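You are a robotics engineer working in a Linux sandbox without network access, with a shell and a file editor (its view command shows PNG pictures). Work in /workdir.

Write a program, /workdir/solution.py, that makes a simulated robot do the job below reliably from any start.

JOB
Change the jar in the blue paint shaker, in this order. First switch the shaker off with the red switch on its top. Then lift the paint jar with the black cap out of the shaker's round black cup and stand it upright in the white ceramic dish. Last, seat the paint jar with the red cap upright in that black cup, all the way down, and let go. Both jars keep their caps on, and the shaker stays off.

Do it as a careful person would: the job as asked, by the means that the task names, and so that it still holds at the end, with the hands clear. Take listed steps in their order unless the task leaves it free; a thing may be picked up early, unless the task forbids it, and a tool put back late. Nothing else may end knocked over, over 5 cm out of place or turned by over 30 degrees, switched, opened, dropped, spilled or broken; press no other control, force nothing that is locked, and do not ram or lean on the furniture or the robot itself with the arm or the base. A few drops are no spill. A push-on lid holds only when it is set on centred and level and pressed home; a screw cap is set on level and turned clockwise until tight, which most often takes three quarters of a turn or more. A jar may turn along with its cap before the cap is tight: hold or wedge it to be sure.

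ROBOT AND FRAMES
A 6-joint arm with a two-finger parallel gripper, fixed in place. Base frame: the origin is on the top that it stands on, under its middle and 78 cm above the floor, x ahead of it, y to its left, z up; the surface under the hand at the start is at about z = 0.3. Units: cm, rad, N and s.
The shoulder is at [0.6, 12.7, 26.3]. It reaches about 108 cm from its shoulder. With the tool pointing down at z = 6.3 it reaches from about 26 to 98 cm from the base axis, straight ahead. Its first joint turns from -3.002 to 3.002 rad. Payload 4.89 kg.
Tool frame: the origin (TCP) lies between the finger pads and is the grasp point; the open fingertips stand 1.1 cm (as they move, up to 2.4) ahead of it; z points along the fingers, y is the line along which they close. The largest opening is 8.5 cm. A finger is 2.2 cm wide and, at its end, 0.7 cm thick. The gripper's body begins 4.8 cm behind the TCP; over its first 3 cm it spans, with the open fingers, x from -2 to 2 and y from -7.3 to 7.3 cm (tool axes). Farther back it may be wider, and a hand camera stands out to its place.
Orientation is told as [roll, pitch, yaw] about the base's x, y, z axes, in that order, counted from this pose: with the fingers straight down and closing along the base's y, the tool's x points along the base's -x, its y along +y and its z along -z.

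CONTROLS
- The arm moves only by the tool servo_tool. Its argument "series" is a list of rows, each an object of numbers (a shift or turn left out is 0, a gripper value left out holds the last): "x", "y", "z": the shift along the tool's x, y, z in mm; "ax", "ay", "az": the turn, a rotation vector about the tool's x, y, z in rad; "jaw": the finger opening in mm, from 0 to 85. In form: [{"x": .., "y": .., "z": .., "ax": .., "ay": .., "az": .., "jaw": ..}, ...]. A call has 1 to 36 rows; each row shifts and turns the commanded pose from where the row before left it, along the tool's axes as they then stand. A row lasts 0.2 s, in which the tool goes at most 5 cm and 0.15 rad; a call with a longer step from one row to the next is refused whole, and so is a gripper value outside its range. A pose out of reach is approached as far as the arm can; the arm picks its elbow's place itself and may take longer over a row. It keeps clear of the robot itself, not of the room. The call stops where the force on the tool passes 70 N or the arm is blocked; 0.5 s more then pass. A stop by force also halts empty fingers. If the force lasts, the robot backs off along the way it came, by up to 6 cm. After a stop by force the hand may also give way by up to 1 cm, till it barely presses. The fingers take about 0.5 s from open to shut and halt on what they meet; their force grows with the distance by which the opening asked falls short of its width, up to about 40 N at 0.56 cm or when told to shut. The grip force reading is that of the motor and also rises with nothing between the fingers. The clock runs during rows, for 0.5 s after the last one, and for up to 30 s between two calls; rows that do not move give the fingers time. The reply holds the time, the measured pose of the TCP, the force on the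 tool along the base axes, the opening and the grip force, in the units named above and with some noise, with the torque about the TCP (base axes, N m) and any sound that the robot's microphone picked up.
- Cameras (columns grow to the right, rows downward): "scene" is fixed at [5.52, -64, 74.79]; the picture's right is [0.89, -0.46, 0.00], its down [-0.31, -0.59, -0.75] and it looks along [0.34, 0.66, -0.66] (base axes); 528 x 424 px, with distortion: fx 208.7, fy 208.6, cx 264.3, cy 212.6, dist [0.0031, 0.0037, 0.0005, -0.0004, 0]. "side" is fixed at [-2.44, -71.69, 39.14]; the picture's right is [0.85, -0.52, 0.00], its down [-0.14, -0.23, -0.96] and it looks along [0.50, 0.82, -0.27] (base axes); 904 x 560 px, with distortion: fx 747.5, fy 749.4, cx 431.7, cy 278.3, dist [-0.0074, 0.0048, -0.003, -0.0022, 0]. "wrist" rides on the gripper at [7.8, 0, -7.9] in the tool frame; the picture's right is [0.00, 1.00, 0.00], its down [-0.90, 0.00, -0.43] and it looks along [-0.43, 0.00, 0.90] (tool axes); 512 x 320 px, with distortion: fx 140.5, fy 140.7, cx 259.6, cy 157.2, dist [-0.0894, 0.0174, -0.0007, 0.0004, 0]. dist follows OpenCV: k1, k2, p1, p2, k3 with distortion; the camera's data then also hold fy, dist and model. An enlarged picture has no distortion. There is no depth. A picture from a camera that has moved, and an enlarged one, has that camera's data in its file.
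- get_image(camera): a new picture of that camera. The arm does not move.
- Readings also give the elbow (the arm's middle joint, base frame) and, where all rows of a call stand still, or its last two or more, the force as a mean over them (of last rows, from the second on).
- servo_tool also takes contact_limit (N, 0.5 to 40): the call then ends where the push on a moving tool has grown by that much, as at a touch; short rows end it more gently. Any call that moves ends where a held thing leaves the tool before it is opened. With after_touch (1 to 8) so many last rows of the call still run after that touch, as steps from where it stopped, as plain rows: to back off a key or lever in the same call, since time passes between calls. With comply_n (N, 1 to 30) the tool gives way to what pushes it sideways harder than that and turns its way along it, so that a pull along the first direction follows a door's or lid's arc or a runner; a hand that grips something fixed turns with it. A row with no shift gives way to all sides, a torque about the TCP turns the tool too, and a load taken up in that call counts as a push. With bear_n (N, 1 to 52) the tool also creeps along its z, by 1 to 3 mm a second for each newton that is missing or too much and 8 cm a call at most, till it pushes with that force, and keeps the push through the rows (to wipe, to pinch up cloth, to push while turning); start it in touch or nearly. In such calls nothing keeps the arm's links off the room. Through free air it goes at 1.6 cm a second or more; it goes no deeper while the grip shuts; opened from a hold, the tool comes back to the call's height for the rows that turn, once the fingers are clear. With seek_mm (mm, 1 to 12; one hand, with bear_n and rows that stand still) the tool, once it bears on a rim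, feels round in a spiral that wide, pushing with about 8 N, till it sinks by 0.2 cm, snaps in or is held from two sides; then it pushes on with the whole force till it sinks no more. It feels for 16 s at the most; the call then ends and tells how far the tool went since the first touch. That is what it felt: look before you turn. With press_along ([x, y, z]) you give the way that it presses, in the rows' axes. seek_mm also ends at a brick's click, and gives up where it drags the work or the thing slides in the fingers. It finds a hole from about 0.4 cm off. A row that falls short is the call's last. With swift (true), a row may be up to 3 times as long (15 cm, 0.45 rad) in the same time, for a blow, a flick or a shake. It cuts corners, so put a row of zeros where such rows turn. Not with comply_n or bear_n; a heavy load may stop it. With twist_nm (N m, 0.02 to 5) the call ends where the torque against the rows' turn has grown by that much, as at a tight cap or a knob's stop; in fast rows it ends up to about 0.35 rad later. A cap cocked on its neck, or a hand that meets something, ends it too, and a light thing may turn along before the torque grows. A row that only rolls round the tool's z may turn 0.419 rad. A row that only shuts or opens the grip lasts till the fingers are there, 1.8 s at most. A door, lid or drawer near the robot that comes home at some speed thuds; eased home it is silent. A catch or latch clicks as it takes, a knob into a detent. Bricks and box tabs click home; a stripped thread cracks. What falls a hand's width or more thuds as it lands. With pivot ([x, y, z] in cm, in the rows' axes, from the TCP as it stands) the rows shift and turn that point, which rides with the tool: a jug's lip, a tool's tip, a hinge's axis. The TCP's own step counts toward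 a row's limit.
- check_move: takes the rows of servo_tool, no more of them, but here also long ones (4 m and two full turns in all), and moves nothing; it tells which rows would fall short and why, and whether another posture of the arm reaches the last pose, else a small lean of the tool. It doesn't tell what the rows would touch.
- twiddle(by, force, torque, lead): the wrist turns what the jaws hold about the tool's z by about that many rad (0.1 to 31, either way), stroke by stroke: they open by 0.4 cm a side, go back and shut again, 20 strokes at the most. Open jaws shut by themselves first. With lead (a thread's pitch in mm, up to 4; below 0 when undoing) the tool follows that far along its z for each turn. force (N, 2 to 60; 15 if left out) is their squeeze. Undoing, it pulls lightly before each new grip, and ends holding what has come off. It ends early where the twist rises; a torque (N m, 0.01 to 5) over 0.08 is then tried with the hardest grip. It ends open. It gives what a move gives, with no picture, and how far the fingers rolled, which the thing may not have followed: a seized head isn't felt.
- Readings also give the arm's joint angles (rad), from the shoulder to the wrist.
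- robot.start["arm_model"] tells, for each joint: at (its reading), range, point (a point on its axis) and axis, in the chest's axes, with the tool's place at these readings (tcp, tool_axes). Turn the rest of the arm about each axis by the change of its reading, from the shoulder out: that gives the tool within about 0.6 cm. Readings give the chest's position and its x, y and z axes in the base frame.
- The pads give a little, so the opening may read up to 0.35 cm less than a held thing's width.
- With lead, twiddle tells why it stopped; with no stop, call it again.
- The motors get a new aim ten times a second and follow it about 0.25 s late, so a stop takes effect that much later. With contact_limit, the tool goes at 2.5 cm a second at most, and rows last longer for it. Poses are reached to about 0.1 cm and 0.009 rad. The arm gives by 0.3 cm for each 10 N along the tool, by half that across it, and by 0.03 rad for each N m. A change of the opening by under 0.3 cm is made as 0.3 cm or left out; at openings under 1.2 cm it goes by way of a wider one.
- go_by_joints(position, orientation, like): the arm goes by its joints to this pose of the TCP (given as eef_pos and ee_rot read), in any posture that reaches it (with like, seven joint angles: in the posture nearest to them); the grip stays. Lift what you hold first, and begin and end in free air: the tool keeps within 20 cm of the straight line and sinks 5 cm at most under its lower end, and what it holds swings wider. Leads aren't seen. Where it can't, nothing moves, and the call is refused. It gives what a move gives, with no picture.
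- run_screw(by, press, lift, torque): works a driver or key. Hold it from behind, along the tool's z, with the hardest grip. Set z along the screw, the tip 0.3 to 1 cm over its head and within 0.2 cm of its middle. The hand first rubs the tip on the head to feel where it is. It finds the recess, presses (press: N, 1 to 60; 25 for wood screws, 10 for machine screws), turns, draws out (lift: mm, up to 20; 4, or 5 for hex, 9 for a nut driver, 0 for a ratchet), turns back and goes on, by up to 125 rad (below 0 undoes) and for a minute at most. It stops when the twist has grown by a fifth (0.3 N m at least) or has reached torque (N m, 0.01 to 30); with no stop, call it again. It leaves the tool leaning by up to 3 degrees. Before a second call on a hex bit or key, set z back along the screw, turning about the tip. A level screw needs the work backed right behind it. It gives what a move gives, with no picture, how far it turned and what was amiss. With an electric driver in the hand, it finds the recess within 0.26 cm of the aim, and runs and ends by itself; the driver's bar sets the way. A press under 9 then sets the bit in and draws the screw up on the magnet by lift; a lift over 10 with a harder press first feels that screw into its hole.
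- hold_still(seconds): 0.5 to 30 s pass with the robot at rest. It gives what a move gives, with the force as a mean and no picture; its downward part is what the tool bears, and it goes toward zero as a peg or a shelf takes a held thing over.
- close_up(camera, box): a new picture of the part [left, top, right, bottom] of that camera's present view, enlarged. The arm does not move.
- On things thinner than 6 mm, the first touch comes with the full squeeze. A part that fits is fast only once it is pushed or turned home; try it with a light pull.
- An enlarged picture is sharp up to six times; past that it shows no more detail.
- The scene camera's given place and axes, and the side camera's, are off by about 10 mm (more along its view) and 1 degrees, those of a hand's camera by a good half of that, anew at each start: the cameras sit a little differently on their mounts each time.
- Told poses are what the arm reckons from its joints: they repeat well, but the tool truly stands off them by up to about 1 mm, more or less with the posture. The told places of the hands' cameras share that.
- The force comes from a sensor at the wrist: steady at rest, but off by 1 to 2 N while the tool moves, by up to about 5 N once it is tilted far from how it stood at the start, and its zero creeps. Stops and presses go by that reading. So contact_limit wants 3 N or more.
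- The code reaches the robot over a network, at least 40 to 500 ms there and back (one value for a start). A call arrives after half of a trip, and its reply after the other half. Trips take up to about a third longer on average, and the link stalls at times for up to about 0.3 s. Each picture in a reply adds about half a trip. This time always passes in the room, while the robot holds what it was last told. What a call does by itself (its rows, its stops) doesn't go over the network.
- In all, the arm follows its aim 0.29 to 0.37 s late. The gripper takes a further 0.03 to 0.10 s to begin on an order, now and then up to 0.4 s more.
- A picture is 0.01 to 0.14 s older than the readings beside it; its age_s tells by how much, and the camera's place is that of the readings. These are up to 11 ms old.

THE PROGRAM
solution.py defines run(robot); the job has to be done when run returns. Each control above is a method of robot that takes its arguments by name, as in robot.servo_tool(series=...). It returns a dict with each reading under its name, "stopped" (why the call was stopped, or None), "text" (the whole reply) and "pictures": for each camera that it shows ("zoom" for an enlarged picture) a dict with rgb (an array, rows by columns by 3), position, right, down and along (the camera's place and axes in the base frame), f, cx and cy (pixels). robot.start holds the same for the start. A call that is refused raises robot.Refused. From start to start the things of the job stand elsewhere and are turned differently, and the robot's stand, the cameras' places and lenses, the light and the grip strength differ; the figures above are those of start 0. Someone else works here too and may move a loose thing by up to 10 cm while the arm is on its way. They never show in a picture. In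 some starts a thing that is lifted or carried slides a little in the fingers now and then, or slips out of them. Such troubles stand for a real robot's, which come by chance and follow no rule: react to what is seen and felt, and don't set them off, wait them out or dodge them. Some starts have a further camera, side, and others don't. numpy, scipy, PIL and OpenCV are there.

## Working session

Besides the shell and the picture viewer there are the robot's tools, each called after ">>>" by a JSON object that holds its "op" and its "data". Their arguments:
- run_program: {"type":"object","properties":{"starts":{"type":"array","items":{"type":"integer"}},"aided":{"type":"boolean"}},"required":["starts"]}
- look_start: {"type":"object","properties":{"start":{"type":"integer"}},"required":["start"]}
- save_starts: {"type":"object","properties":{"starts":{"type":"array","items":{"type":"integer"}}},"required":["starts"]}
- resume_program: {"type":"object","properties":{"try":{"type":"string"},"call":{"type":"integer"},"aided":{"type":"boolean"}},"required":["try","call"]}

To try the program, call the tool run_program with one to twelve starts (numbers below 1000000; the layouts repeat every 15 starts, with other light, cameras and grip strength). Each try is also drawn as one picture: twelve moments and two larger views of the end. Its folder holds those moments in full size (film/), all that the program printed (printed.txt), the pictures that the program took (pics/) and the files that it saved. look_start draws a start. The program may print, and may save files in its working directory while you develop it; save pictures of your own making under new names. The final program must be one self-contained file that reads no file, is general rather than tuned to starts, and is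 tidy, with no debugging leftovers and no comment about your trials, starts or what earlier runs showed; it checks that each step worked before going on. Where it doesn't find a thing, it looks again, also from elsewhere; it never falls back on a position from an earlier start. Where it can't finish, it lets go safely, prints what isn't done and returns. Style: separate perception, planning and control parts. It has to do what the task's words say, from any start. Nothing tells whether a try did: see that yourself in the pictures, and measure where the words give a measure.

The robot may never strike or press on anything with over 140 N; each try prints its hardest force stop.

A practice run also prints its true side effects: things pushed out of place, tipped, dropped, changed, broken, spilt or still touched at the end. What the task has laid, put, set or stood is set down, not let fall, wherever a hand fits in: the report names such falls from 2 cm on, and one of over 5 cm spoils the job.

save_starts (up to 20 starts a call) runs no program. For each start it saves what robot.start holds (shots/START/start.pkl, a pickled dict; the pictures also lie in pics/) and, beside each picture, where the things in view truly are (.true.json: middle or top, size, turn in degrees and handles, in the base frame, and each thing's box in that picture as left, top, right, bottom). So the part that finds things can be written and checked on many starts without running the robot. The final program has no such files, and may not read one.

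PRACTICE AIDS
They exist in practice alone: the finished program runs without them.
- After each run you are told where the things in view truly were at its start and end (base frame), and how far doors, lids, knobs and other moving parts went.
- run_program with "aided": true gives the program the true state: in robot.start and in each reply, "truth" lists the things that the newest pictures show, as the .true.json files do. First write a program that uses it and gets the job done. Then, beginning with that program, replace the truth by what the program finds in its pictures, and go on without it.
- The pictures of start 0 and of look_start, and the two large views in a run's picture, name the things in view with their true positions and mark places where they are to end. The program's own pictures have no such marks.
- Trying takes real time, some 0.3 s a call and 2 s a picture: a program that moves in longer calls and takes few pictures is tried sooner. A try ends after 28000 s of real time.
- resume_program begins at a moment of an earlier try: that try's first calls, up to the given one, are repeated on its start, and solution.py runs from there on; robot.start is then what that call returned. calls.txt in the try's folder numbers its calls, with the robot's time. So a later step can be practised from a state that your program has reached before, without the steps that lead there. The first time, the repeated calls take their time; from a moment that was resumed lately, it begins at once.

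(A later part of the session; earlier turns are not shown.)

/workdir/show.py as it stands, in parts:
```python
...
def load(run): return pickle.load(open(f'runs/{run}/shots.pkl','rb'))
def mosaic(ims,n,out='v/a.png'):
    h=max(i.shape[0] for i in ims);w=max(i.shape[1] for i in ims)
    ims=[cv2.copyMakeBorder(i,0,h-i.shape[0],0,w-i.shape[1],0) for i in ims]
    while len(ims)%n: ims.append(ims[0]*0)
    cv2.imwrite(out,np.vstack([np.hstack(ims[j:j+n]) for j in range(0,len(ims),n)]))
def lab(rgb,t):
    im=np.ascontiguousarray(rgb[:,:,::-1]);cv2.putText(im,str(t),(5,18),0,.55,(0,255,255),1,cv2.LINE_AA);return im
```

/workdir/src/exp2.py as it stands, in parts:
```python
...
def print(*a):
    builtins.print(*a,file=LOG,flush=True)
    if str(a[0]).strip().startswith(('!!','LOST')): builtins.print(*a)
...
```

```bash
cd /workdir; ls; ls src runs; cat src/head0.py; cat src/plan.py
```

```text
armm.py
bench.py
cam.py
lampfit.py
pics
runs
shots
show.py
solution.py
src
start0
tr.py
v
runs:
003_start4
007_start0
007_start2
007_start7
008_start1
008_start10
008_start11
008_start12
008_start13
008_start14
008_start2
008_start3
008_start5
008_start6
008_start8
008_start9

src:
base0.py
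exp1.py
exp2.py
head0.py
p1.py
plan.py
import numpy as np, cv2, pickle
from numpy.linalg import norm
from scipy.spatial.transform import Rotation
from scipy.sparse import coo_matrix
from scipy.sparse.csgraph import dijkstra
UP=np.array([0,0,1.])
GRIP_POINT=np.array([0,0,1.2]);WALL_BEHIND_SHAKER=11.0
STAND=np.array([[-10.5,-21.5,0],[16,12,10.8]])
HAND_PARTS=[((3.7,0,-11.5),(8.5,0,-9.4),2.4),((-5,0,-8),(-5,0,-10.5),2.2),((0,-5.2,-5.5),(0,5.2,-5.5),2.2),((0,-3.2,-1),(0,3.2,-1),1.6)]
def unit(v):
    v=np.asarray(v,float);return v/norm(v,axis=-1,keepdims=True)
def tool_axes(yaw, lean=0.0):
    yaw, lean = np.broadcast_arrays(yaw, lean)
    ahead = np.stack([np.cos(yaw), np.sin(yaw), 0 * yaw], -1)
    y = np.cross(UP, ahead)
    z = np.sin(lean)[..., None] * ahead - np.cos(lean)[..., None] * UP
    return np.stack([np.cross(y, z), y, z], -1)
class Frame:
    def __init__(s,origin,yaw):
        s.origin=np.array([origin[0],origin[1],0.]);s.yaw=yaw;s.axes=Rotation.from_euler('z',yaw).as_matrix()
    def to_base(s,p): return s.origin+np.asarray(p,float)@s.axes.T
    def from_base(s,p): return (p-s.origin)@s.axes


# ---------------------------------------------------------------- planning

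class Pose:
    """A place of the TCP, with the hand's heading and its lean away from plumb."""

    def __init__(self, place, yaw, lean=0.0):
        self.place, self.yaw, self.lean = np.array(place, float), yaw, lean

    @classmethod
    def gripping(cls, point, yaw, lean, in_tool=GRIP_POINT):
        """The pose that brings a point given in the tool's frame to a point of the room."""
        return cls(point - tool_axes(yaw, lean) @ in_tool, yaw, lean)

    @property
    def axes(self):
        return tool_axes(self.yaw, self.lean)

    def shifted(self, by):
        return Pose(self.place + by, self.yaw, self.lean)

    def row(self):
        return np.r_[self.place, self.yaw, self.lean]


def beads(corners, radius, gap=3.0):
    """Spheres (x, y, z, radius) strung along a line of corners."""
    corners = np.array(corners, float)
    runs = [np.linspace(a, b, int(norm(b - a) / gap) + 1, endpoint=False)
            for a, b in zip(corners, corners[1:])]
    middles = np.vstack(runs + [corners[-1:]])
    return np.c_[middles, np.full(len(middles), radius)]


def overhead_fittings():
    """The bench's lamp and magnifier as spheres in the shaker's frame."""
    mouth, axis = np.array([-21.5, 8.0, 52.5]), unit([0.40, -0.17, 0.90])
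    a = unit(np.cross(axis, [0, 1, 0]))
    turn = np.linspace(0, 2 * np.pi, 13)[:, None]
    rim = mouth + 1.4 * axis + 4.5 * (np.cos(turn) * a + np.sin(turn) * np.cross(axis, a))
    lens = [(-45.7, 55), (-45.7, 43.1), (-44.7, 40.8), (-42.4, 39.8),
            (-37.2, 39.8), (-34.9, 40.8), (-33.9, 43.1), (-33.9, 55)]
    return np.vstack([
        beads(rim, 1.9), beads([mouth + 4 * axis], 5.2), beads([mouth + 8 * axis, mouth + 11 * axis], 2.8),
        beads([(-15.5, 5.5, 62), (4.4, -24.3, 47.4), (4, -25, 10)], 1.8, 4.0),
        beads([(u, v, 47.4) for u, v in lens], 1.6), beads([(-49.4, 45.5, 47.4), (-49.4, 52, 47.4)], 0.7),
        beads([(-29.4, 48.8, 48.5), (1, 59, 55)], 2.5, 4.0)])


class Planner:
    """Keeps the links and the hand off the fittings, the wall and the robot's own stand."""

    def __init__(self, start, shaker):
        model = start["arm_model"]
        joint = np.array(model["point"]) + start["chest position"]
        side = np.array(model["axis"][1])
        across = lambda v: norm(v - (v @ side) * side)
        self.shoulder = joint[0]
        self.offsets = [(joint[i] - joint[0]) @ side for i in (1, 4, 5)]
        self.upper, self.fore = across(joint[3] - joint[1]), across(joint[4] - joint[3])
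        self.link = abs((joint[6] - joint[5]) @ model["axis"][5])
        self.hand = norm(np.array(model["tcp"]) - model["point"][6]) + abs(joint[5][2] - joint[6][2])
        self.roll_range = model["range"][6]
        self.anchor(shaker)

    def anchor(self, shaker):
        self.shaker = shaker
        self.spheres = overhead_fittings()
        self.spheres[:, :3] = shaker.to_base(self.spheres[:, :3])

    def bearing(self, place):
        return np.arctan2(place[1] - self.shoulder[1], place[0] - self.shoulder[0])

    def _links(self, rows):
        """Capsules of arm and hand at each pose, and whether the joints reach it."""
        axes = tool_axes(rows[:, 3], rows[:, 4])
        at = lambda *p: rows[:, :3] + axes @ np.array(p, float)
        out_upper, out_fore, out_wrist = self.offsets
        wrist = at(0, 0, -self.hand)
        rel = wrist - self.shoulder
        radius = np.hypot(rel[:, 0], rel[:, 1])
        swing = np.arctan2(rel[:, 1], rel[:, 0]) - np.arcsin(out_wrist / np.maximum(radius, out_wrist))
        ahead = np.c_[np.cos(swing), np.sin(swing), 0 * swing]
        side = np.cross(UP, ahead)
        link = unit(np.cross(axes[:, :, 2], side))
        knee = wrist - self.link * link
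        far, high = ((knee - self.shoulder) * ahead).sum(1), knee[:, 2] - self.shoulder[2]
        span = np.hypot(far, high)
        cosine = (self.upper ** 2 + span ** 2 - self.fore ** 2) / (2 * self.upper * span)
        rise = (np.arctan2(high, far) + np.arccos(np.clip(cosine, -1, 1)))[:, None]
        elbow = self.shoulder + self.upper * (np.cos(rise) * ahead + np.sin(rise) * UP)
        arm = [(self.shoulder + out_upper * side, elbow + out_upper * side, 5.0),
               (elbow + (out_upper + 1) * side, elbow + (out_fore + 2) * side, 5.5),
               (elbow + out_fore * side, knee + (out_fore - out_wrist) * side, 3.8),
               (knee + (out_fore - out_wrist - 2) * side, knee, 4.0),
               (knee - link, wrist + link, 4.0)]
        hand = [(at(0, 0, -self.hand - 2), at(0, 0, -7), 4.0)] + [(at(*a), at(*b), r) for a, b, r in HAND_PARTS]
        roll = swing - rows[:, 3]
        reached = (radius > 27) & (span < self.upper + self.fore - 3) \
            & (roll > self.roll_range[0] + 0.3) & (roll < self.roll_range[1] - 0.3)
        return arm, hand, reached

    def clearances(self, rows):
        """Per pose the least gap of the robot to the fittings, and of the hand to wall and stand."""
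        rows = np.atleast_2d(rows)
        arm, hand, reached = self._links(rows)
        middles, radii = self.spheres[:, :3], self.spheres[:, 3]
        above, beside = np.full(len(rows), 99.0), np.full(len(rows), 99.0)
        for a, b, radius in arm + hand:
            v = b - a
            vv = (v * v).sum(1)[:, None]
            wv = v @ middles.T - (a * v).sum(1)[:, None]
            ww = (middles ** 2).sum(1) - 2 * a @ middles.T + (a * a).sum(1)[:, None]
            t = np.clip(wv / vv, 0, 1)
            gap = np.sqrt(np.maximum(ww - 2 * t * wv + t * t * vv, 0)) - radii
            above = np.minimum(above, gap.min(1) - radius)
        for a, b, radius in hand:
            for point in (a, (a + b) / 2, b):
                stand = norm(np.maximum(np.maximum(STAND[0] - point, point - STAND[1]), 0), axis=1)
                body = np.hypot(*(point - self.shoulder)[:, :2].T) - 9.0
                wall = WALL_BEHIND_SHAKER - self.shaker.from_base(point)[:, 0]
                beside = np.minimum(beside, np.minimum(np.minimum(stand, body), wall) - radius)
        return np.where(reached, above, -9.0), beside

    def clearance(self, rows):
        return np.minimum(*self.clearances(rows))

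    def _toll(self, rows):
        return 1 + 60 * np.exp(-np.clip(self.clearance(rows), -6, None) / 1.5)

    def route(self, a, b, step=2.0):
        """Poses from a to b, never lower than both, that trade length against room."""
        def posed(places):
            da, db = norm(places - a.place, axis=1), norm(places - b.place, axis=1)
            t = (da / (da + db + 1e-9))[:, None]
            return np.c_[places, (1 - t) * a.row()[3:] + t * b.row()[3:]]

        def cost(p, q):
            n = int(norm(q - p)) + 2
            return self._toll(posed(np.linspace(p, q, 2 * n + 1)[1::2])).mean() * norm(q - p)

        if norm(b.place - a.place) < 3 * step:
            return [b]
        low = np.minimum(a.place, b.place) - [14, 14, 0]
        high = np.maximum(a.place, b.place) + [14, 14, 3]
        ticks = [a.place[i] + step * np.arange(np.ceil((low[i] - a.place[i]) / step),
                                               np.floor((high[i] - a.place[i]) / step) + 1) for i in range(3)]
        grid = np.stack(np.meshgrid(*ticks, indexing="ij"), -1)
        cell = np.arange(grid[..., 0].size).reshape(grid.shape[:3])
        grid = grid.reshape(-1, 3)
        toll = self._toll(posed(grid))
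        edges = []
        for move in np.array(list(np.ndindex(3, 3, 3))[14:]) - 1:
            i, j = (cell[tuple(slice(max(0, -k), n - max(0, k)) for k, n in zip(way, cell.shape))].ravel()
                    for way in (move, -move))
            edges.append((norm(move) * (toll[i] + toll[j]), i, j))
        weight, i, j = map(np.concatenate, zip(*edges))
        here, goal = (int(np.argmin(norm(grid - p.place, axis=1))) for p in (a, b))
        graph = coo_matrix((weight, (i, j)), shape=(len(grid),) * 2).tocsr()
        toward = dijkstra(graph, directed=False, indices=goal, return_predecessors=True)[1]
        places = [a.place]
        while here != goal:
            here = toward[here]
            places.append(grid[here])
        places[-1] = b.place
        spent = np.r_[0, np.cumsum([cost(p, q) for p, q in zip(places, places[1:])])]
        corners, i = [a.place], 0
        while i < len(places) - 1:
            i = next(j for j in range(len(places) - 1, i, -1)
                     if cost(places[i], places[j]) <= 1.02 * (spent[j] - spent[i]) + 1e-6)
            corners.append(places[i])
        dense = np.vstack([np.linspace(p, q, int(norm(q - p) / step) + 2)[1:] for p, q in zip(corners, corners[1:])])
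        return [Pose(r[:3], r[3], r[4]) for r in posed(dense)]
```

```bash
cd /workdir; cat src/exp2.py; cat runs/008_start9/log.txt | cut -c1-220; cat tr.py cam.py bench.py show.py
```

```text
import builtins
LOG=open('log.txt','w')
def print(*a):
    builtins.print(*a,file=LOG,flush=True)
    if str(a[0]).strip().startswith(('!!','LOST')): builtins.print(*a)
def proj(p,X):
    X=np.atleast_2d(np.asarray(X,float))-p['position']
    x=X@p['right'];y=X@p['down'];z=X@p['along']
    x=x/z;y=y/z
    d=p.get('dist',None)
    if d is not None:
        k1,k2,p1,p2,k3=d;r2=x*x+y*y;f=1+k1*r2+k2*r2*r2+k3*r2**3
        x,y=x*f+2*p1*x*y+p2*(r2+2*x*x),y*f+p1*(r2+2*y*y)+2*p2*x*y
    return np.c_[x*p['f']+p['cx'],y*p.get('fy',p['f'])+p['cy']]
class Arm:
    def __init__(s,robot):
        s.r=robot;s.last=robot.start;s.shots=[];s.yaw=robot.start['ee_rot'][2];s.lean=0.;s.T={};s.note(robot.start)
        p=robot.start['pictures']['wrist'];s.cam=p;s.cam0=(s.p,s.R)
    def note(s,r):
        t=r.get('truth') or []
        if isinstance(t,dict): t=t.get('things') or sum([v['things'] if isinstance(v,dict) else v for v in t.values() if not isinstance(v,float)],[])
        for x in t:
            o=s.T.get(x['name'])
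            if o and x['name'] in('red paint jar','thinner dish') and norm(np.subtract(o['centre'],x['centre']))>.4 and not 3<s.last['opening']<3.6: print('  !! moved',x['name'],o['centre'],x['centre'],x.get('tilt'))
            s.T[x['name']]=x
        return t
    @property
    def p(s): return np.array(s.last['eef_pos'],float)
    @property
    def R(s): return Rotation.from_euler('xyz',s.last['ee_rot']).as_matrix()@tool_axes(0.)
    @property
    def pose(s): return Pose(s.p,s.yaw,s.lean)
    def servo(s,rows,tag='',**k):
        s.last=r=s.r.servo_tool(series=rows,**k)
        print(tag,'t',r['time'],r['eef_pos'],'F',r['wrist_force'],'op',r['opening'],r['grasp_force'],(r['stopped'] or '')[:150],r.get('heard',''))
        return r
    def go(s,poses,speed=15.,jaw=None,tag='go',**k):
        if isinstance(poses,Pose):poses=[poses]
        Q=np.array([s.pose.row()]+[p.row() for p in poses]);d=np.diff(Q,axis=0)
        acc=np.r_[0,np.cumsum(np.maximum(norm(d[:,:3],axis=1)/(speed*.2),norm(d[:,3:],axis=1)/.12)+1e-9)]
        n=int(acc[-1])+1
        v=np.minimum(np.minimum(np.arange(1,n+3),np.arange(n+2,0,-1))/3,1) if n>2 and 'contact_limit' not in k else np.ones(n);f=np.cumsum(v)/v.sum()
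        Q=np.array([np.interp(f*acc[-1],acc,q) for q in Q.T]).T;rows=[];p,R=s.p,s.R
        for q in Q:
            R2=tool_axes(q[3],q[4])
            row=dict(zip(('x','y','z','ax','ay','az'),map(float,np.r_[10*R.T@(q[:3]-p),Rotation.from_matrix(R.T@R2).as_rotvec()])))
            if jaw is not None:row['jaw']=jaw
            rows.append(row);p,R=q[:3],R2
        for i in range(0,len(rows),36):
            r=s.servo(rows[i:i+36],tag,**k)
            if r['stopped']:break
        s.yaw,s.lean=Q[-1,3:]
        return r
    def jaw(s,mm): return s.servo([{'jaw':mm},{},{}],'jaw')
    def keep(s,tag,cam,r,box=None):
        p=list(r['pictures'].values())[0]
        s.shots.append(dict(tag=tag,cam=cam,pic=p,box=box,read={k:v for k,v in s.last.items() if k not in('pictures','truth','arm_model')},truth=s.note(r)))
        return r
    def shot(s,tag,cam='wrist'): return s.keep(tag,cam,s.r.get_image(camera=cam))
    def zoom(s,tag,X,z,cam='wrist'):
        p=dict(s.r.start['pictures'][cam])
        if cam=='wrist':
            D=s.R@s.cam0[1].T;p['position']=s.p+D@(p['position']-s.cam0[0])
            for k in('right','down','along'):p[k]=D@p[k]
        h,w=p['rgb'].shape[:2];half=np.array([w,h])/2/z;c=np.clip(proj(p,X)[0],half,[w,h]-half)
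        box=[int(b) for b in np.r_[c-half,c+half]]
        return s.keep(tag,cam,s.r.close_up(camera=cam,box=box),box)
def run(robot):
    A=Arm(robot)
    try: job(robot,A)
    finally: pickle.dump(A.shots,open('shots.pkl','wb'))
def job(robot,A):
    T=A.T;L=.25
    sw=T['paint shaker switch'];v=unit(sw['axis']);u=np.cross(v,UP);F=Frame(np.array(sw['pivot'])+5.05*u+2.7*v,np.arctan2(u[1],u[0]));B=F.to_base
    PL=Planner(robot.start,F)
    def yaw_at(pt,pref,lift):
        Y=pref+np.radians(np.arange(-120,121,10));c=0
        for z in (0,lift): c=c+PL._toll(np.array([Pose.gripping(pt+z*UP,y,L).row() for y in Y]))
        y=Y[np.argmin(c+4*(Y-pref)**2)];print('yaw',np.degrees(y-pref).round(),np.degrees(y-F.yaw).round());return y
    def C(n): return np.array(T[n].get('centre',T[n].get('top')))
    def held(tag,n):
        A.zoom(tag,A.p+A.R@[0,0,3],3)
        if n in T and tag[2]!='2' and abs((A.R.T@(C(n)-A.p))[2]-A.z)>.17: print('!! slid',tag,A.z,(A.R.T@(C(n)-A.p)).round(2),T[n]['tilt'])
        A.z=(A.R.T@(C(n)-A.p))[2].round(2)
        if n in T: print('   held',tag,(A.R.T@(C(n)-A.p)).round(2),T[n]['tilt'],C(n))
    def carry(tag,n,P):
        r=A.go(P,speed=10,tag=tag);held(tag,n)
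        if r['stopped'] or r['opening']<2.5:
            print(r['text']);r=robot.hold_still(seconds=2);print(r.get('heard'));A.shot('lost');A.shot('lost','side');print('LOST',tag,r['stopped'],T[n]);return False
        return True
    A.zoom('s_w',B([-2,0,5]),4);A.zoom('s_s',B([-2,0,5]),6,'scene')
    y0=PL.bearing(B([-42,-18,0]));G=np.array([6+50*np.cos(y0),50*np.sin(y0),0])
    A.go(PL.route(A.pose,Pose(G+24*UP,A.yaw)))
    for i,(dy,le,z) in enumerate(((-.8,0,24),(0,.45,17),(.8,0,24),(0,-.1,14))):
        A.go(Pose(G+z*UP,y0+dy,le));A.shot(f'cal{i}');A.zoom(f'calz{i}',G,2)
    A.go(PL.route(A.pose,Pose(B([-6,-3,14.5]),F.yaw)));A.zoom('sh1',B([-2,0,7]),2.5);A.zoom('sw_on',B([-5,-2.7,5.4]),6)
    A.go(Pose(B([-6.6,-2.7,9]),F.yaw),jaw=0)
    A.go(Pose(B([-6.6,-2.7,7]),F.yaw),speed=.8,contact_limit=8)
    A.go(Pose(B([-6.6,-2.7,12]),F.yaw));A.go(Pose(B([-6,-3,14.5]),F.yaw),jaw=60)
    A.zoom('sw_off',B([-5,-2.7,5.4]),6);A.zoom('sh2',B([-2,0,7]),2.5);print(T['paint shaker switch']['now'])
    j=C('black paint jar');ys=yaw_at(j+2*UP,F.yaw,3.5)
    A.go(Pose.gripping(j+5*UP,ys,L));A.zoom('bj0',j,3.5);j=C('black paint jar')
    A.go(Pose.gripping(j+2*UP,ys,L),speed=2.5,contact_limit=8);A.zoom('bj1',j,3.5);A.jaw(0);held('bj2','black paint jar')
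    if not carry('bj3','black paint jar',Pose.gripping(j+6*UP,ys,L)):return
    d=C('thinner dish');d[2]=0;yd=yaw_at(d+4.7*UP,PL.bearing(d),9)
    if not carry('bj4','black paint jar',PL.route(A.pose,Pose.gripping(d+13.8*UP,yd,L))):return
    A.shot('d0');d=C('thinner dish');d[2]=0;A.zoom('d0z',d,2)
    if not carry('bj5','black paint jar',[Pose.gripping(d+13.8*UP,yd,L),Pose.gripping(d+7*UP,yd,L)]):return
    A.go(Pose.gripping(d+4*UP,yd,L),speed=1.5,contact_limit=4);held('bj6','black paint jar');A.jaw(60);A.go(Pose.gripping(d+13.8*UP,yd,L));A.zoom('d2',d,2.5)
    j=C('red paint jar');yr=yaw_at(j+2*UP,PL.bearing(j),9)
    A.go(PL.route(A.pose,Pose.gripping(j+11.3*UP,yr,L)));A.shot('r0');j=C('red paint jar')
    A.go([Pose.gripping(j+11.3*UP,yr,L),Pose.gripping(j+6*UP,yr,L)]);A.zoom('r1',j,3.5);j=C('red paint jar')
    A.go(Pose.gripping(j+2*UP,yr,L),speed=2.5,contact_limit=8);A.jaw(0);held('rj2','red paint jar')
    if not carry('rj3','red paint jar',Pose.gripping(j+11.3*UP,yr,L)):return
    w=C('shaker well')
    if not carry('rj4','red paint jar',PL.route(A.pose,Pose.gripping(w+8.2*UP-3*np.array([np.cos(ys),np.sin(ys),0]),ys,L))):return
    A.zoom('w0',w+2*UP,3.5);w=C('shaker well')
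    if not carry('rj5','red paint jar',Pose.gripping(w+7.6*UP,ys,L)):return
    A.go(Pose.gripping(w+3.5*UP,ys,L),speed=1.5,contact_limit=5);held('rj6','red paint jar')
    A.jaw(60);A.go(Pose.gripping(w+8*UP,ys,L));A.zoom('end1',w+3*UP,3.5);A.go(Pose(B([-6,-3,14.5]),F.yaw));A.zoom('end2',B([-2,0,7]),2.5)
go t 4.0 [52.99, -16.97, 24.0] F [0.0, 0.3, 0.4] op 8.52 0.1  
go t 7.1 [53.0, -16.99, 23.99] F [-0.2, 0.2, -0.1] op 8.52 0.0  
go t 10.1 [53.01, -16.94, 17.07] F [0.3, 0.0, 0.7] op 8.52 0.1  
go t 13.2 [53.06, -17.06, 23.97] F [-0.2, 0.0, -0.2] op 8.52 0.0  
go t 16.0 [53.05, -17.04, 14.0] F [-0.3, -0.4, 0.7] op 8.52 0.0  
go t 21.4 [73.33, 17.11, 14.58] F [0.2, 0.0, 0.6] op 8.52 0.1  
go t 23.5 [72.92, 16.83, 9.04] F [-0.2, -0.1, 0.7] op 0.0 35.4  
go t 26.5 [72.92, 16.82, 7.74] F [-0.2, -0.1, 1.7] op 0.0 33.5 stopped in row 12: the force on the tool changed by as much as was asked; the commanded pose now lies on the row's line, as far along as the tool got click
go t 27.6 [72.91, 16.82, 11.93] F [0.1, 0.1, 0.0] op 0.0 35.8  
go t 28.5 [73.51, 17.06, 14.56] F [-0.2, -0.2, 0.2] op 5.96 0.0  
-14.0
yaw 80.0 80.0
go t 32.4 [76.16, 23.03, 14.0] F [-0.6, 0.1, -0.2] op 5.96 0.0  
go t 34.7 [76.18, 23.06, 10.94] F [-0.5, 0.3, 0.6] op 5.96 0.0  
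jaw t 36.5 [76.19, 23.06, 10.96] F [-0.4, -0.3, 1.1] op 3.19 43.9  
   held bj2 [0.5  0.01 3.14] 0 [76.  23.3  7.8]
bj3 t 38.4 [76.18, 23.02, 14.93] F [-0.7, -0.1, -0.8] op 3.19 44.0  
   held bj3 [0.45 0.   3.12] 1 [76.  23.3 11.8]
yaw 0.0 -99.0
bj4 t 46.8 [51.32, -32.15, 15.01] F [0.2, 0.2, 0.3] op 3.19 44.1  
bj4 t 49.5 [38.44, -44.21, 15.07] F [0.8, 0.2, 0.2] op 3.19 43.6  
   held bj4 [0.62 0.09 3.11] 1 [ 38.6 -44.3  11.9]
bj5 t 51.9 [38.1, -44.09, 8.13] F [0.5, -0.1, 0.6] op 3.19 43.7  
   held bj5 [0.6  0.07 3.18] 0 [ 38.3 -44.2   4.9]
go t 54.7 [38.11, -44.09, 5.78] F [0.1, -0.5, 2.5] op 3.19 44.1 stopped in row 10: the force on the tool changed by as much as was asked; the commanded pose now lies on the row's line, as far along as the tool got 
   held bj6 [0.59 0.11 3.13] 1 [ 38.3 -44.2   2.6]
jaw t 56.4 [38.11, -44.09, 5.78] F [0.3, -0.3, 1.5] op 5.96 0.0  
go t 58.3 [38.14, -44.07, 14.98] F [0.0, -0.3, 0.7] op 6.0 0.2  
yaw 10.0 -53.0
go t 61.9 [53.46, -15.43, 14.93] F [-0.2, 0.0, 0.8] op 6.0 0.1  
go t 63.1 [53.35, -15.46, 9.65] F [-0.1, 0.0, 1.0] op 5.96 0.2  
go t 65.6 [53.36, -15.47, 5.73] F [0.0, 0.0, 0.6] op 5.96 0.1  
jaw t 67.4 [53.35, -15.48, 5.78] F [-0.3, -0.3, 2.6] op 3.24 44.0  
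   held rj2 [0.38 0.13 3.29] 0 [ 53.8 -15.4   2.5]
rj3 t 69.7 [53.36, -15.46, 14.91] F [0.2, -0.2, -0.2] op 3.24 44.6  
   held rj3 [0.42 0.14 3.31] 1 [ 53.8 -15.4  11.6]
rj4 t 77.0 [77.86, 20.48, 14.99] F [-0.5, 0.2, -0.4] op 3.24 43.5  
   held rj4 [0.3  0.04 3.32] 0 [77.5 20.9 11.7]
rj5 t 78.4 [76.07, 22.99, 14.4] F [-0.7, -0.1, -0.4] op 3.24 44.1  
   held rj5 [0.29 0.07 3.33] 0 [75.7 23.4 11.1]
go t 80.6 [76.14, 22.95, 12.8] F [-0.4, -0.3, 0.8] op 3.24 43.6 stopped in row 7: the force on the tool changed by as much as was asked; the commanded pose now lies on the row's line, as far along as the tool got 
   held rj6 [0.27 0.03 3.34] 0 [75.8 23.4  9.5]
jaw t 82.3 [76.14, 22.95, 12.8] F [-1.0, 0.3, 0.9] op 6.0 0.1  
go t 83.3 [76.05, 22.97, 14.8] F [-0.9, 0.2, 0.0] op 6.0 0.0  
  !! moved red paint jar [75.8, 23.4, 9.5] [76.1, 22.8, 8.7] 25
go t 86.9 [73.47, 16.99, 14.5] F [-0.1, 0.2, 0.6] op 6.0 0.1  
import json,pickle,glob,numpy as np
def truth(s):
    T={}
    for f in sorted(glob.glob(f'shots/{s}/pics/*.true.json')):
        for t in json.load(open(f))['things']:
            T.setdefault(t['name'],t)
    return T
def start(s): return pickle.load(open(f'shots/{s}/start.pkl','rb'))
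import numpy as np, cv2
def proj(p,X):
    X=np.atleast_2d(np.asarray(X,float))-p['position']
    x=X@p['right'];y=X@p['down'];z=X@p['along']
    x=x/z;y=y/z
    d=p.get('dist',None)
    if d is not None:
        k1,k2,p1,p2,k3=d;r2=x*x+y*y;f=1+k1*r2+k2*r2*r2+k3*r2**3
        x,y=x*f+2*p1*x*y+p2*(r2+2*x*x),y*f+p1*(r2+2*y*y)+2*p2*x*y
    return np.c_[x*p['f']+p['cx'],y*p.get('fy',p['f'])+p['cy']]
def ray(p,uv):
    uv=np.atleast_2d(np.asarray(uv,float))
    K=np.array([[p['f'],0,p['cx']],[0,p.get('fy',p['f']),p['cy']],[0,0,1]])
    d=np.asarray(p.get('dist',np.zeros(5)),float)
    n=cv2.undistortPointsIter(uv[:,None],K,d,None,None,(3,50,1e-9))[:,0]
    v=n[:,:1]*p['right']+n[:,1:]*p['down']+p['along']
    return v/np.linalg.norm(v,axis=1,keepdims=True)
def tri(obs):
    A=np.zeros((3,3));b=np.zeros(3)
    for o,v in obs:
        M=np.eye(3)-np.outer(v,v);A+=M;b+=M@o
    X=np.linalg.solve(A,b)
    return X,[round(float(np.linalg.norm(np.cross(X-o,v))),1) for o,v in obs]
from tr import *
from cam import *
def frame(s):
    T=truth(s%15);sw=T['paint shaker switch'];v=np.array(sw['axis']);v/=np.linalg.norm(v);u=np.cross(v,[0,0,1])
    o=np.array(sw['pivot'])+5.05*u+2.7*v;o[2]=0
    return o,np.array([u,v,[0,0,1]])
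def tb(obs,cam='scene'):
    L=[]
    for s,uv in obs.items():
        o,R=frame(s);p=start(s)['pictures'][cam]
        L.append((R@(p['position']-o),R@ray(p,uv)[0]))
    X,r=tri(L);return X.round(1),r
if __name__=='__main__':
    print('shade',tb({0:(285,104),2:(260,70),3:(320,46),4:(167,96),6:(245,65),10:(310,152),12:(158,71),13:(342,86)}))
    print('top',tb({0:(293,74),2:(266,42),4:(100,43),6:(252,28),10:(350,103),12:(157,23),13:(356,52)}))
    print('elbow',tb({0:(362,109),3:(458,71),4:(44,87),10:(427,380),12:(263,76),13:(444,99)}))
    for s in range(15):
        o,R=frame(s);T=truth(s)
        print(s,'base',(R@(np.array([6,0,0])-o)).round(1),'tcp',(R@(start(s)['eef_pos']-o)).round(1),'dish',(R@(T['thinner dish']['centre']-o)).round(1),'red',(R@(T['red paint jar']['centre']-o)).round(1),'well',(R@(T['shaker well']['top']-o)).round(2))
    seen={}
    for s in range(15):
        o,R=frame(s)
        for n,t in truth(s).items():
            if n not in seen and 'centre' in t: seen[n]=1;print(n,(R@(t['centre']-o)).round(1),t.get('size'),t.get('foot_top_z'))
import pickle,sys,cv2,numpy as np
def load(run): return pickle.load(open(f'runs/{run}/shots.pkl','rb'))
def mosaic(ims,n,out='v/a.png'):
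    h=max(i.shape[0] for i in ims);w=max(i.shape[1] for i in ims)
    ims=[cv2.copyMakeBorder(i,0,h-i.shape[0],0,w-i.shape[1],0) for i in ims]
    while len(ims)%n: ims.append(ims[0]*0)
    cv2.imwrite(out,np.vstack([np.hstack(ims[j:j+n]) for j in range(0,len(ims),n)]))
def lab(rgb,t):
    im=np.ascontiguousarray(rgb[:,:,::-1]);cv2.putText(im,str(t),(5,18),0,.55,(0,255,255),1,cv2.LINE_AA);return im
```

```bash
cd /workdir; cat src/p1.py; python -c "
from show import *
S=load('008_start9')
for s in S:
    if s['tag'] in ('bj0','w0','rj5','rj6','end1','end2'):
        print(s['tag'],[(t['name'],t.get('centre',t.get('top')),t.get('size'),t.get('foot_top_z')) for t in s['truth'] if t['name'] in ('shaker well','red paint jar','black paint jar')])
mosaic([lab(s['pic']['rgb'],s['tag']) for s in S if s['tag'] in ('bj0','w0','rj5','rj6','end1','end2')],3)
print([t for t in S[-1]['truth'] if 'shaker' in t['name']])
"
```

```text
import numpy as np, cv2, pickle
from numpy.linalg import norm
from scipy.spatial.transform import Rotation
from scipy.sparse import coo_matrix
from scipy.sparse.csgraph import dijkstra
UP=np.array([0,0,1.])
GRIP_POINT=np.array([0,0,1.2]);WALL_BEHIND_SHAKER=11.0
STAND=np.array([[-10.5,-21.5,0],[16,12,10.8]])
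HAND_PARTS=[((3.7,0,-11.5),(8.5,0,-9.4),2.4),((-5,0,-8),(-5,0,-10.5),2.2),((0,-5.2,-5.5),(0,5.2,-5.5),2.2),((0,-3.2,-1),(0,3.2,-1),1.6)]
def unit(v):
    v=np.asarray(v,float);return v/norm(v,axis=-1,keepdims=True)
def tool_axes(yaw, lean=0.0):
    yaw, lean = np.broadcast_arrays(yaw, lean)
    ahead = np.stack([np.cos(yaw), np.sin(yaw), 0 * yaw], -1)
    y = np.cross(UP, ahead)
    z = np.sin(lean)[..., None] * ahead - np.cos(lean)[..., None] * UP
    return np.stack([np.cross(y, z), y, z], -1)
class Frame:
    def __init__(s,origin,yaw):
        s.origin=np.array([origin[0],origin[1],0.]);s.yaw=yaw;s.axes=Rotation.from_euler('z',yaw).as_matrix()
    def to_base(s,p): return s.origin+np.asarray(p,float)@s.axes.T
    def from_base(s,p): return (p-s.origin)@s.axes


# ---------------------------------------------------------------- planning

class Pose:
    """A place of the TCP, with the hand's heading and its lean away from plumb."""

    def __init__(self, place, yaw, lean=0.0):
        self.place, self.yaw, self.lean = np.array(place, float), yaw, lean

    @classmethod
    def gripping(cls, point, yaw, lean, in_tool=GRIP_POINT):
        """The pose that brings a point given in the tool's frame to a point of the room."""
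        return cls(point - tool_axes(yaw, lean) @ in_tool, yaw, lean)

    @property
    def axes(self):
        return tool_axes(self.yaw, self.lean)

    def shifted(self, by):
        return Pose(self.place + by, self.yaw, self.lean)

    def row(self):
        return np.r_[self.place, self.yaw, self.lean]


def beads(corners, radius, gap=3.0):
    """Spheres (x, y, z, radius) strung along a line of corners."""
    corners = np.array(corners, float)
    runs = [np.linspace(a, b, int(norm(b - a) / gap) + 1, endpoint=False)
            for a, b in zip(corners, corners[1:])]
    middles = np.vstack(runs + [corners[-1:]])
    return np.c_[middles, np.full(len(middles), radius)]


def overhead_fittings():
    """The bench's lamp and magnifier as spheres in the shaker's frame."""
    mouth, axis = np.array([-21.5, 8.0, 52.5]), unit([0.40, -0.17, 0.90])
    a = unit(np.cross(axis, [0, 1, 0]))
    turn = np.linspace(0, 2 * np.pi, 13)[:, None]
    rim = mouth + 1.4 * axis + 4.5 * (np.cos(turn) * a + np.sin(turn) * np.cross(axis, a))
    lens = [(-45.7, 55), (-45.7, 43.1), (-44.7, 40.8), (-42.4, 39.8),
            (-37.2, 39.8), (-34.9, 40.8), (-33.9, 43.1), (-33.9, 55)]
    return np.vstack([
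        beads(rim, 1.9), beads([mouth + 4 * axis], 5.2), beads([mouth + 8 * axis, mouth + 11 * axis], 2.8),
        beads([(-15.5, 5.5, 62), (4.4, -24.3, 47.4), (4, -25, 10)], 1.8, 4.0),
        beads([(u, v, 47.4) for u, v in lens], 1.6), beads([(-49.4, 45.5, 47.4), (-49.4, 52, 47.4)], 0.7),
        beads([(-29.4, 48.8, 48.5), (1, 59, 55)], 2.5, 4.0)])


class Planner:
    """Keeps the links and the hand off the fittings, the wall and the robot's own stand."""

    def __init__(self, start, shaker):
        model = start["arm_model"]
        joint = np.array(model["point"]) + start["chest position"]
        side = np.array(model["axis"][1])
        across = lambda v: norm(v - (v @ side) * side)
        self.shoulder = joint[0]
        self.offsets = [(joint[i] - joint[0]) @ side for i in (1, 4, 5)]
        self.upper, self.fore = across(joint[3] - joint[1]), across(joint[4] - joint[3])
        self.link = abs((joint[6] - joint[5]) @ model["axis"][5])
        self.hand = norm(np.array(model["tcp"]) - model["point"][6]) + abs(joint[5][2] - joint[6][2])
        self.roll_range = model["range"][6]
        self.anchor(shaker)

    def anchor(self, shaker):
        self.shaker = shaker
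        self.spheres = overhead_fittings()
        self.spheres[:, :3] = shaker.to_base(self.spheres[:, :3])

    def bearing(self, place):
        return np.arctan2(place[1] - self.shoulder[1], place[0] - self.shoulder[0])

    def _links(self, rows):
        """Capsules of arm and hand at each pose, and whether the joints reach it."""
        axes = tool_axes(rows[:, 3], rows[:, 4])
        at = lambda *p: rows[:, :3] + axes @ np.array(p, float)
        out_upper, out_fore, out_wrist = self.offsets
        wrist = at(0, 0, -self.hand)
        rel = wrist - self.shoulder
        radius = np.hypot(rel[:, 0], rel[:, 1])
        swing = np.arctan2(rel[:, 1], rel[:, 0]) - np.arcsin(out_wrist / np.maximum(radius, out_wrist))
        ahead = np.c_[np.cos(swing), np.sin(swing), 0 * swing]
        side = np.cross(UP, ahead)
        link = unit(np.cross(axes[:, :, 2], side))
        knee = wrist - self.link * link
        far, high = ((knee - self.shoulder) * ahead).sum(1), knee[:, 2] - self.shoulder[2]
        span = np.hypot(far, high)
        cosine = (self.upper ** 2 + span ** 2 - self.fore ** 2) / (2 * self.upper * span)
        rise = (np.arctan2(high, far) + np.arccos(np.clip(cosine, -1, 1)))[:, None]
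        elbow = self.shoulder + self.upper * (np.cos(rise) * ahead + np.sin(rise) * UP)
        arm = [(self.shoulder + out_upper * side, elbow + out_upper * side, 5.0),
               (elbow + (out_upper + 1) * side, elbow + (out_fore + 2) * side, 5.5),
               (elbow + out_fore * side, knee + (out_fore - out_wrist) * side, 3.8),
               (knee + (out_fore - out_wrist - 2) * side, knee, 4.0),
               (knee - link, wrist + link, 4.0)]
        hand = [(at(0, 0, -self.hand - 2), at(0, 0, -7), 4.0)] + [(at(*a), at(*b), r) for a, b, r in HAND_PARTS]
        roll = swing - rows[:, 3]
        reached = (radius > 27) & (span < self.upper + self.fore - 3) \
            & (roll > self.roll_range[0] + 0.3) & (roll < self.roll_range[1] - 0.3)
        return arm, hand, reached

    def clearances(self, rows):
        """Per pose the least gap of the robot to the fittings, and of the hand to wall and stand."""
        rows = np.atleast_2d(rows)
        arm, hand, reached = self._links(rows)
        middles, radii = self.spheres[:, :3], self.spheres[:, 3]
        above, beside = np.full(len(rows), 99.0), np.full(len(rows), 99.0)
        for a, b, radius in arm + hand:
            v = b - a
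            vv = (v * v).sum(1)[:, None]
            wv = v @ middles.T - (a * v).sum(1)[:, None]
            ww = (middles ** 2).sum(1) - 2 * a @ middles.T + (a * a).sum(1)[:, None]
            t = np.clip(wv / vv, 0, 1)
            gap = np.sqrt(np.maximum(ww - 2 * t * wv + t * t * vv, 0)) - radii
            above = np.minimum(above, gap.min(1) - radius)
        for a, b, radius in hand:
            for point in (a, (a + b) / 2, b):
                stand = norm(np.maximum(np.maximum(STAND[0] - point, point - STAND[1]), 0), axis=1)
                body = np.hypot(*(point - self.shoulder)[:, :2].T) - 9.0
                wall = WALL_BEHIND_SHAKER - self.shaker.from_base(point)[:, 0]
                beside = np.minimum(beside, np.minimum(np.minimum(stand, body), wall) - radius)
        return np.where(reached, above, -9.0), beside

    def clearance(self, rows):
        return np.minimum(*self.clearances(rows))

    def _toll(self, rows):
        return 1 + 60 * np.exp(-np.clip(self.clearance(rows), -6, None) / 1.5)

    def route(self, a, b, step=2.0):
        """Poses from a to b, never lower than both, that trade length against room."""
        def posed(places):
            da, db = norm(places - a.place, axis=1), norm(places - b.place, axis=1)
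            t = (da / (da + db + 1e-9))[:, None]
            return np.c_[places, (1 - t) * a.row()[3:] + t * b.row()[3:]]

        def cost(p, q):
            n = int(norm(q - p)) + 2
            return self._toll(posed(np.linspace(p, q, 2 * n + 1)[1::2])).mean() * norm(q - p)

        if norm(b.place - a.place) < 3 * step:
            return [b]
        low = np.minimum(a.place, b.place) - [14, 14, 0]
        high = np.maximum(a.place, b.place) + [14, 14, 3]
        ticks = [a.place[i] + step * np.arange(np.ceil((low[i] - a.place[i]) / step),
                                               np.floor((high[i] - a.place[i]) / step) + 1) for i in range(3)]
        grid = np.stack(np.meshgrid(*ticks, indexing="ij"), -1)
        cell = np.arange(grid[..., 0].size).reshape(grid.shape[:3])
        grid = grid.reshape(-1, 3)
        toll = self._toll(posed(grid))
        edges = []
        for move in np.array(list(np.ndindex(3, 3, 3))[14:]) - 1:
            i, j = (cell[tuple(slice(max(0, -k), n - max(0, k)) for k, n in zip(way, cell.shape))].ravel()
                    for way in (move, -move))
            edges.append((norm(move) * (toll[i] + toll[j]), i, j))
        weight, i, j = map(np.concatenate, zip(*edges))
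        here, goal = (int(np.argmin(norm(grid - p.place, axis=1))) for p in (a, b))
        graph = coo_matrix((weight, (i, j)), shape=(len(grid),) * 2).tocsr()
        toward = dijkstra(graph, directed=False, indices=goal, return_predecessors=True)[1]
        places = [a.place]
        while here != goal:
            here = toward[here]
            places.append(grid[here])
        places[-1] = b.place
        spent = np.r_[0, np.cumsum([cost(p, q) for p, q in zip(places, places[1:])])]
        corners, i = [a.place], 0
        while i < len(places) - 1:
            i = next(j for j in range(len(places) - 1, i, -1)
                     if cost(places[i], places[j]) <= 1.02 * (spent[j] - spent[i]) + 1e-6)
            corners.append(places[i])
        dense = np.vstack([np.linspace(p, q, int(norm(q - p) / step) + 2)[1:] for p, q in zip(corners, corners[1:])])
        return [Pose(r[:3], r[3], r[4]) for r in posed(dense)]
bj0 [('black paint jar', [76.0, 23.3, 7.8], [3.5, 3.5, 4.4], [5.6, 10.0]), ('red paint jar', [53.7, -15.5, 2.5], [3.5, 3.5, 4.4], [0.3, 4.7]), ('shaker well', [75.9, 23.2, 5.6], [3.9, 3.9], None)]
w0 [('black paint jar', [38.2, -44.2, 2.6], [3.5, 3.5, 4.4], [0.4, 4.8]), ('red paint jar', [77.5, 20.9, 11.7], [3.5, 3.5, 4.4], [9.5, 13.9]), ('shaker well', [75.9, 23.2, 5.6], [3.9, 3.9], None)]
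rj5 [('black paint jar', [38.2, -44.2, 2.6], [3.5, 3.5, 4.4], [0.4, 4.8]), ('red paint jar', [75.7, 23.4, 11.1], [3.5, 3.5, 4.4], [8.9, 13.4]), ('shaker well', [75.9, 23.2, 5.6], [3.9, 3.9], None)]
rj6 [('black paint jar', [38.2, -44.2, 2.6], [3.5, 3.5, 4.4], [0.4, 4.8]), ('red paint jar', [75.8, 23.4, 9.5], [3.5, 3.5, 4.4], [7.3, 11.8]), ('shaker well', [75.9, 23.2, 5.6], [3.9, 3.9], None)]
end1 [('black paint jar', [38.2, -44.2, 2.6], [3.5, 3.5, 4.4], [0.4, 4.8]), ('red paint jar', [76.1, 22.8, 8.7], [3.5, 3.5, 4.4], [5.7, 11.7]), ('shaker well', [75.9, 23.2, 5.6], [3.9, 3.9], None)]
end2 [('black paint jar', [38.2, -44.2, 2.6], [3.5, 3.5, 4.4], [0.4, 4.8]), ('red paint jar', [76.1, 22.8, 8.7], [3.5, 3.5, 4.4], [5.7, 11.7]), ('shaker well', [75.9, 23.2, 5.6], [3.9, 3.9], None)]
[{'name': 'paint shaker switch', 'centre': [74.0, 17.9, 5.1], 'handles': [[74.0, 17.8, 5.4]], 'moves': 'turns', 'axis': [-0.71, 0.71, 0.0], 'pivot': [74.0, 17.9, 5.0], 'now': -14.0, 'shut_open': [-14.0, 14.0]}, {'name': 'shaker well', 'top': [75.9, 23.2, 5.6], 'size': [3.9, 3.9], 'yaw': -28.0}, {'name': 'shaker cup', 'centre': [75.9, 23.2, 6.1], 'moves': 'turns', 'axis': [0.0, 0.0, 1.0], 'pivot': [75.7, 23.4, 5.1], 'now': 55817.2, 'shut_open': [0.0, 360.0]}, {'name': 'paint shaker', 'centre': [74.5, 22.2, 2.4], 'size': [10.0, 11.2, 4.8], 'yaw': -45.0, 'tilt': 0, 'foot_top_z': [0.0, 4.8]}]
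```

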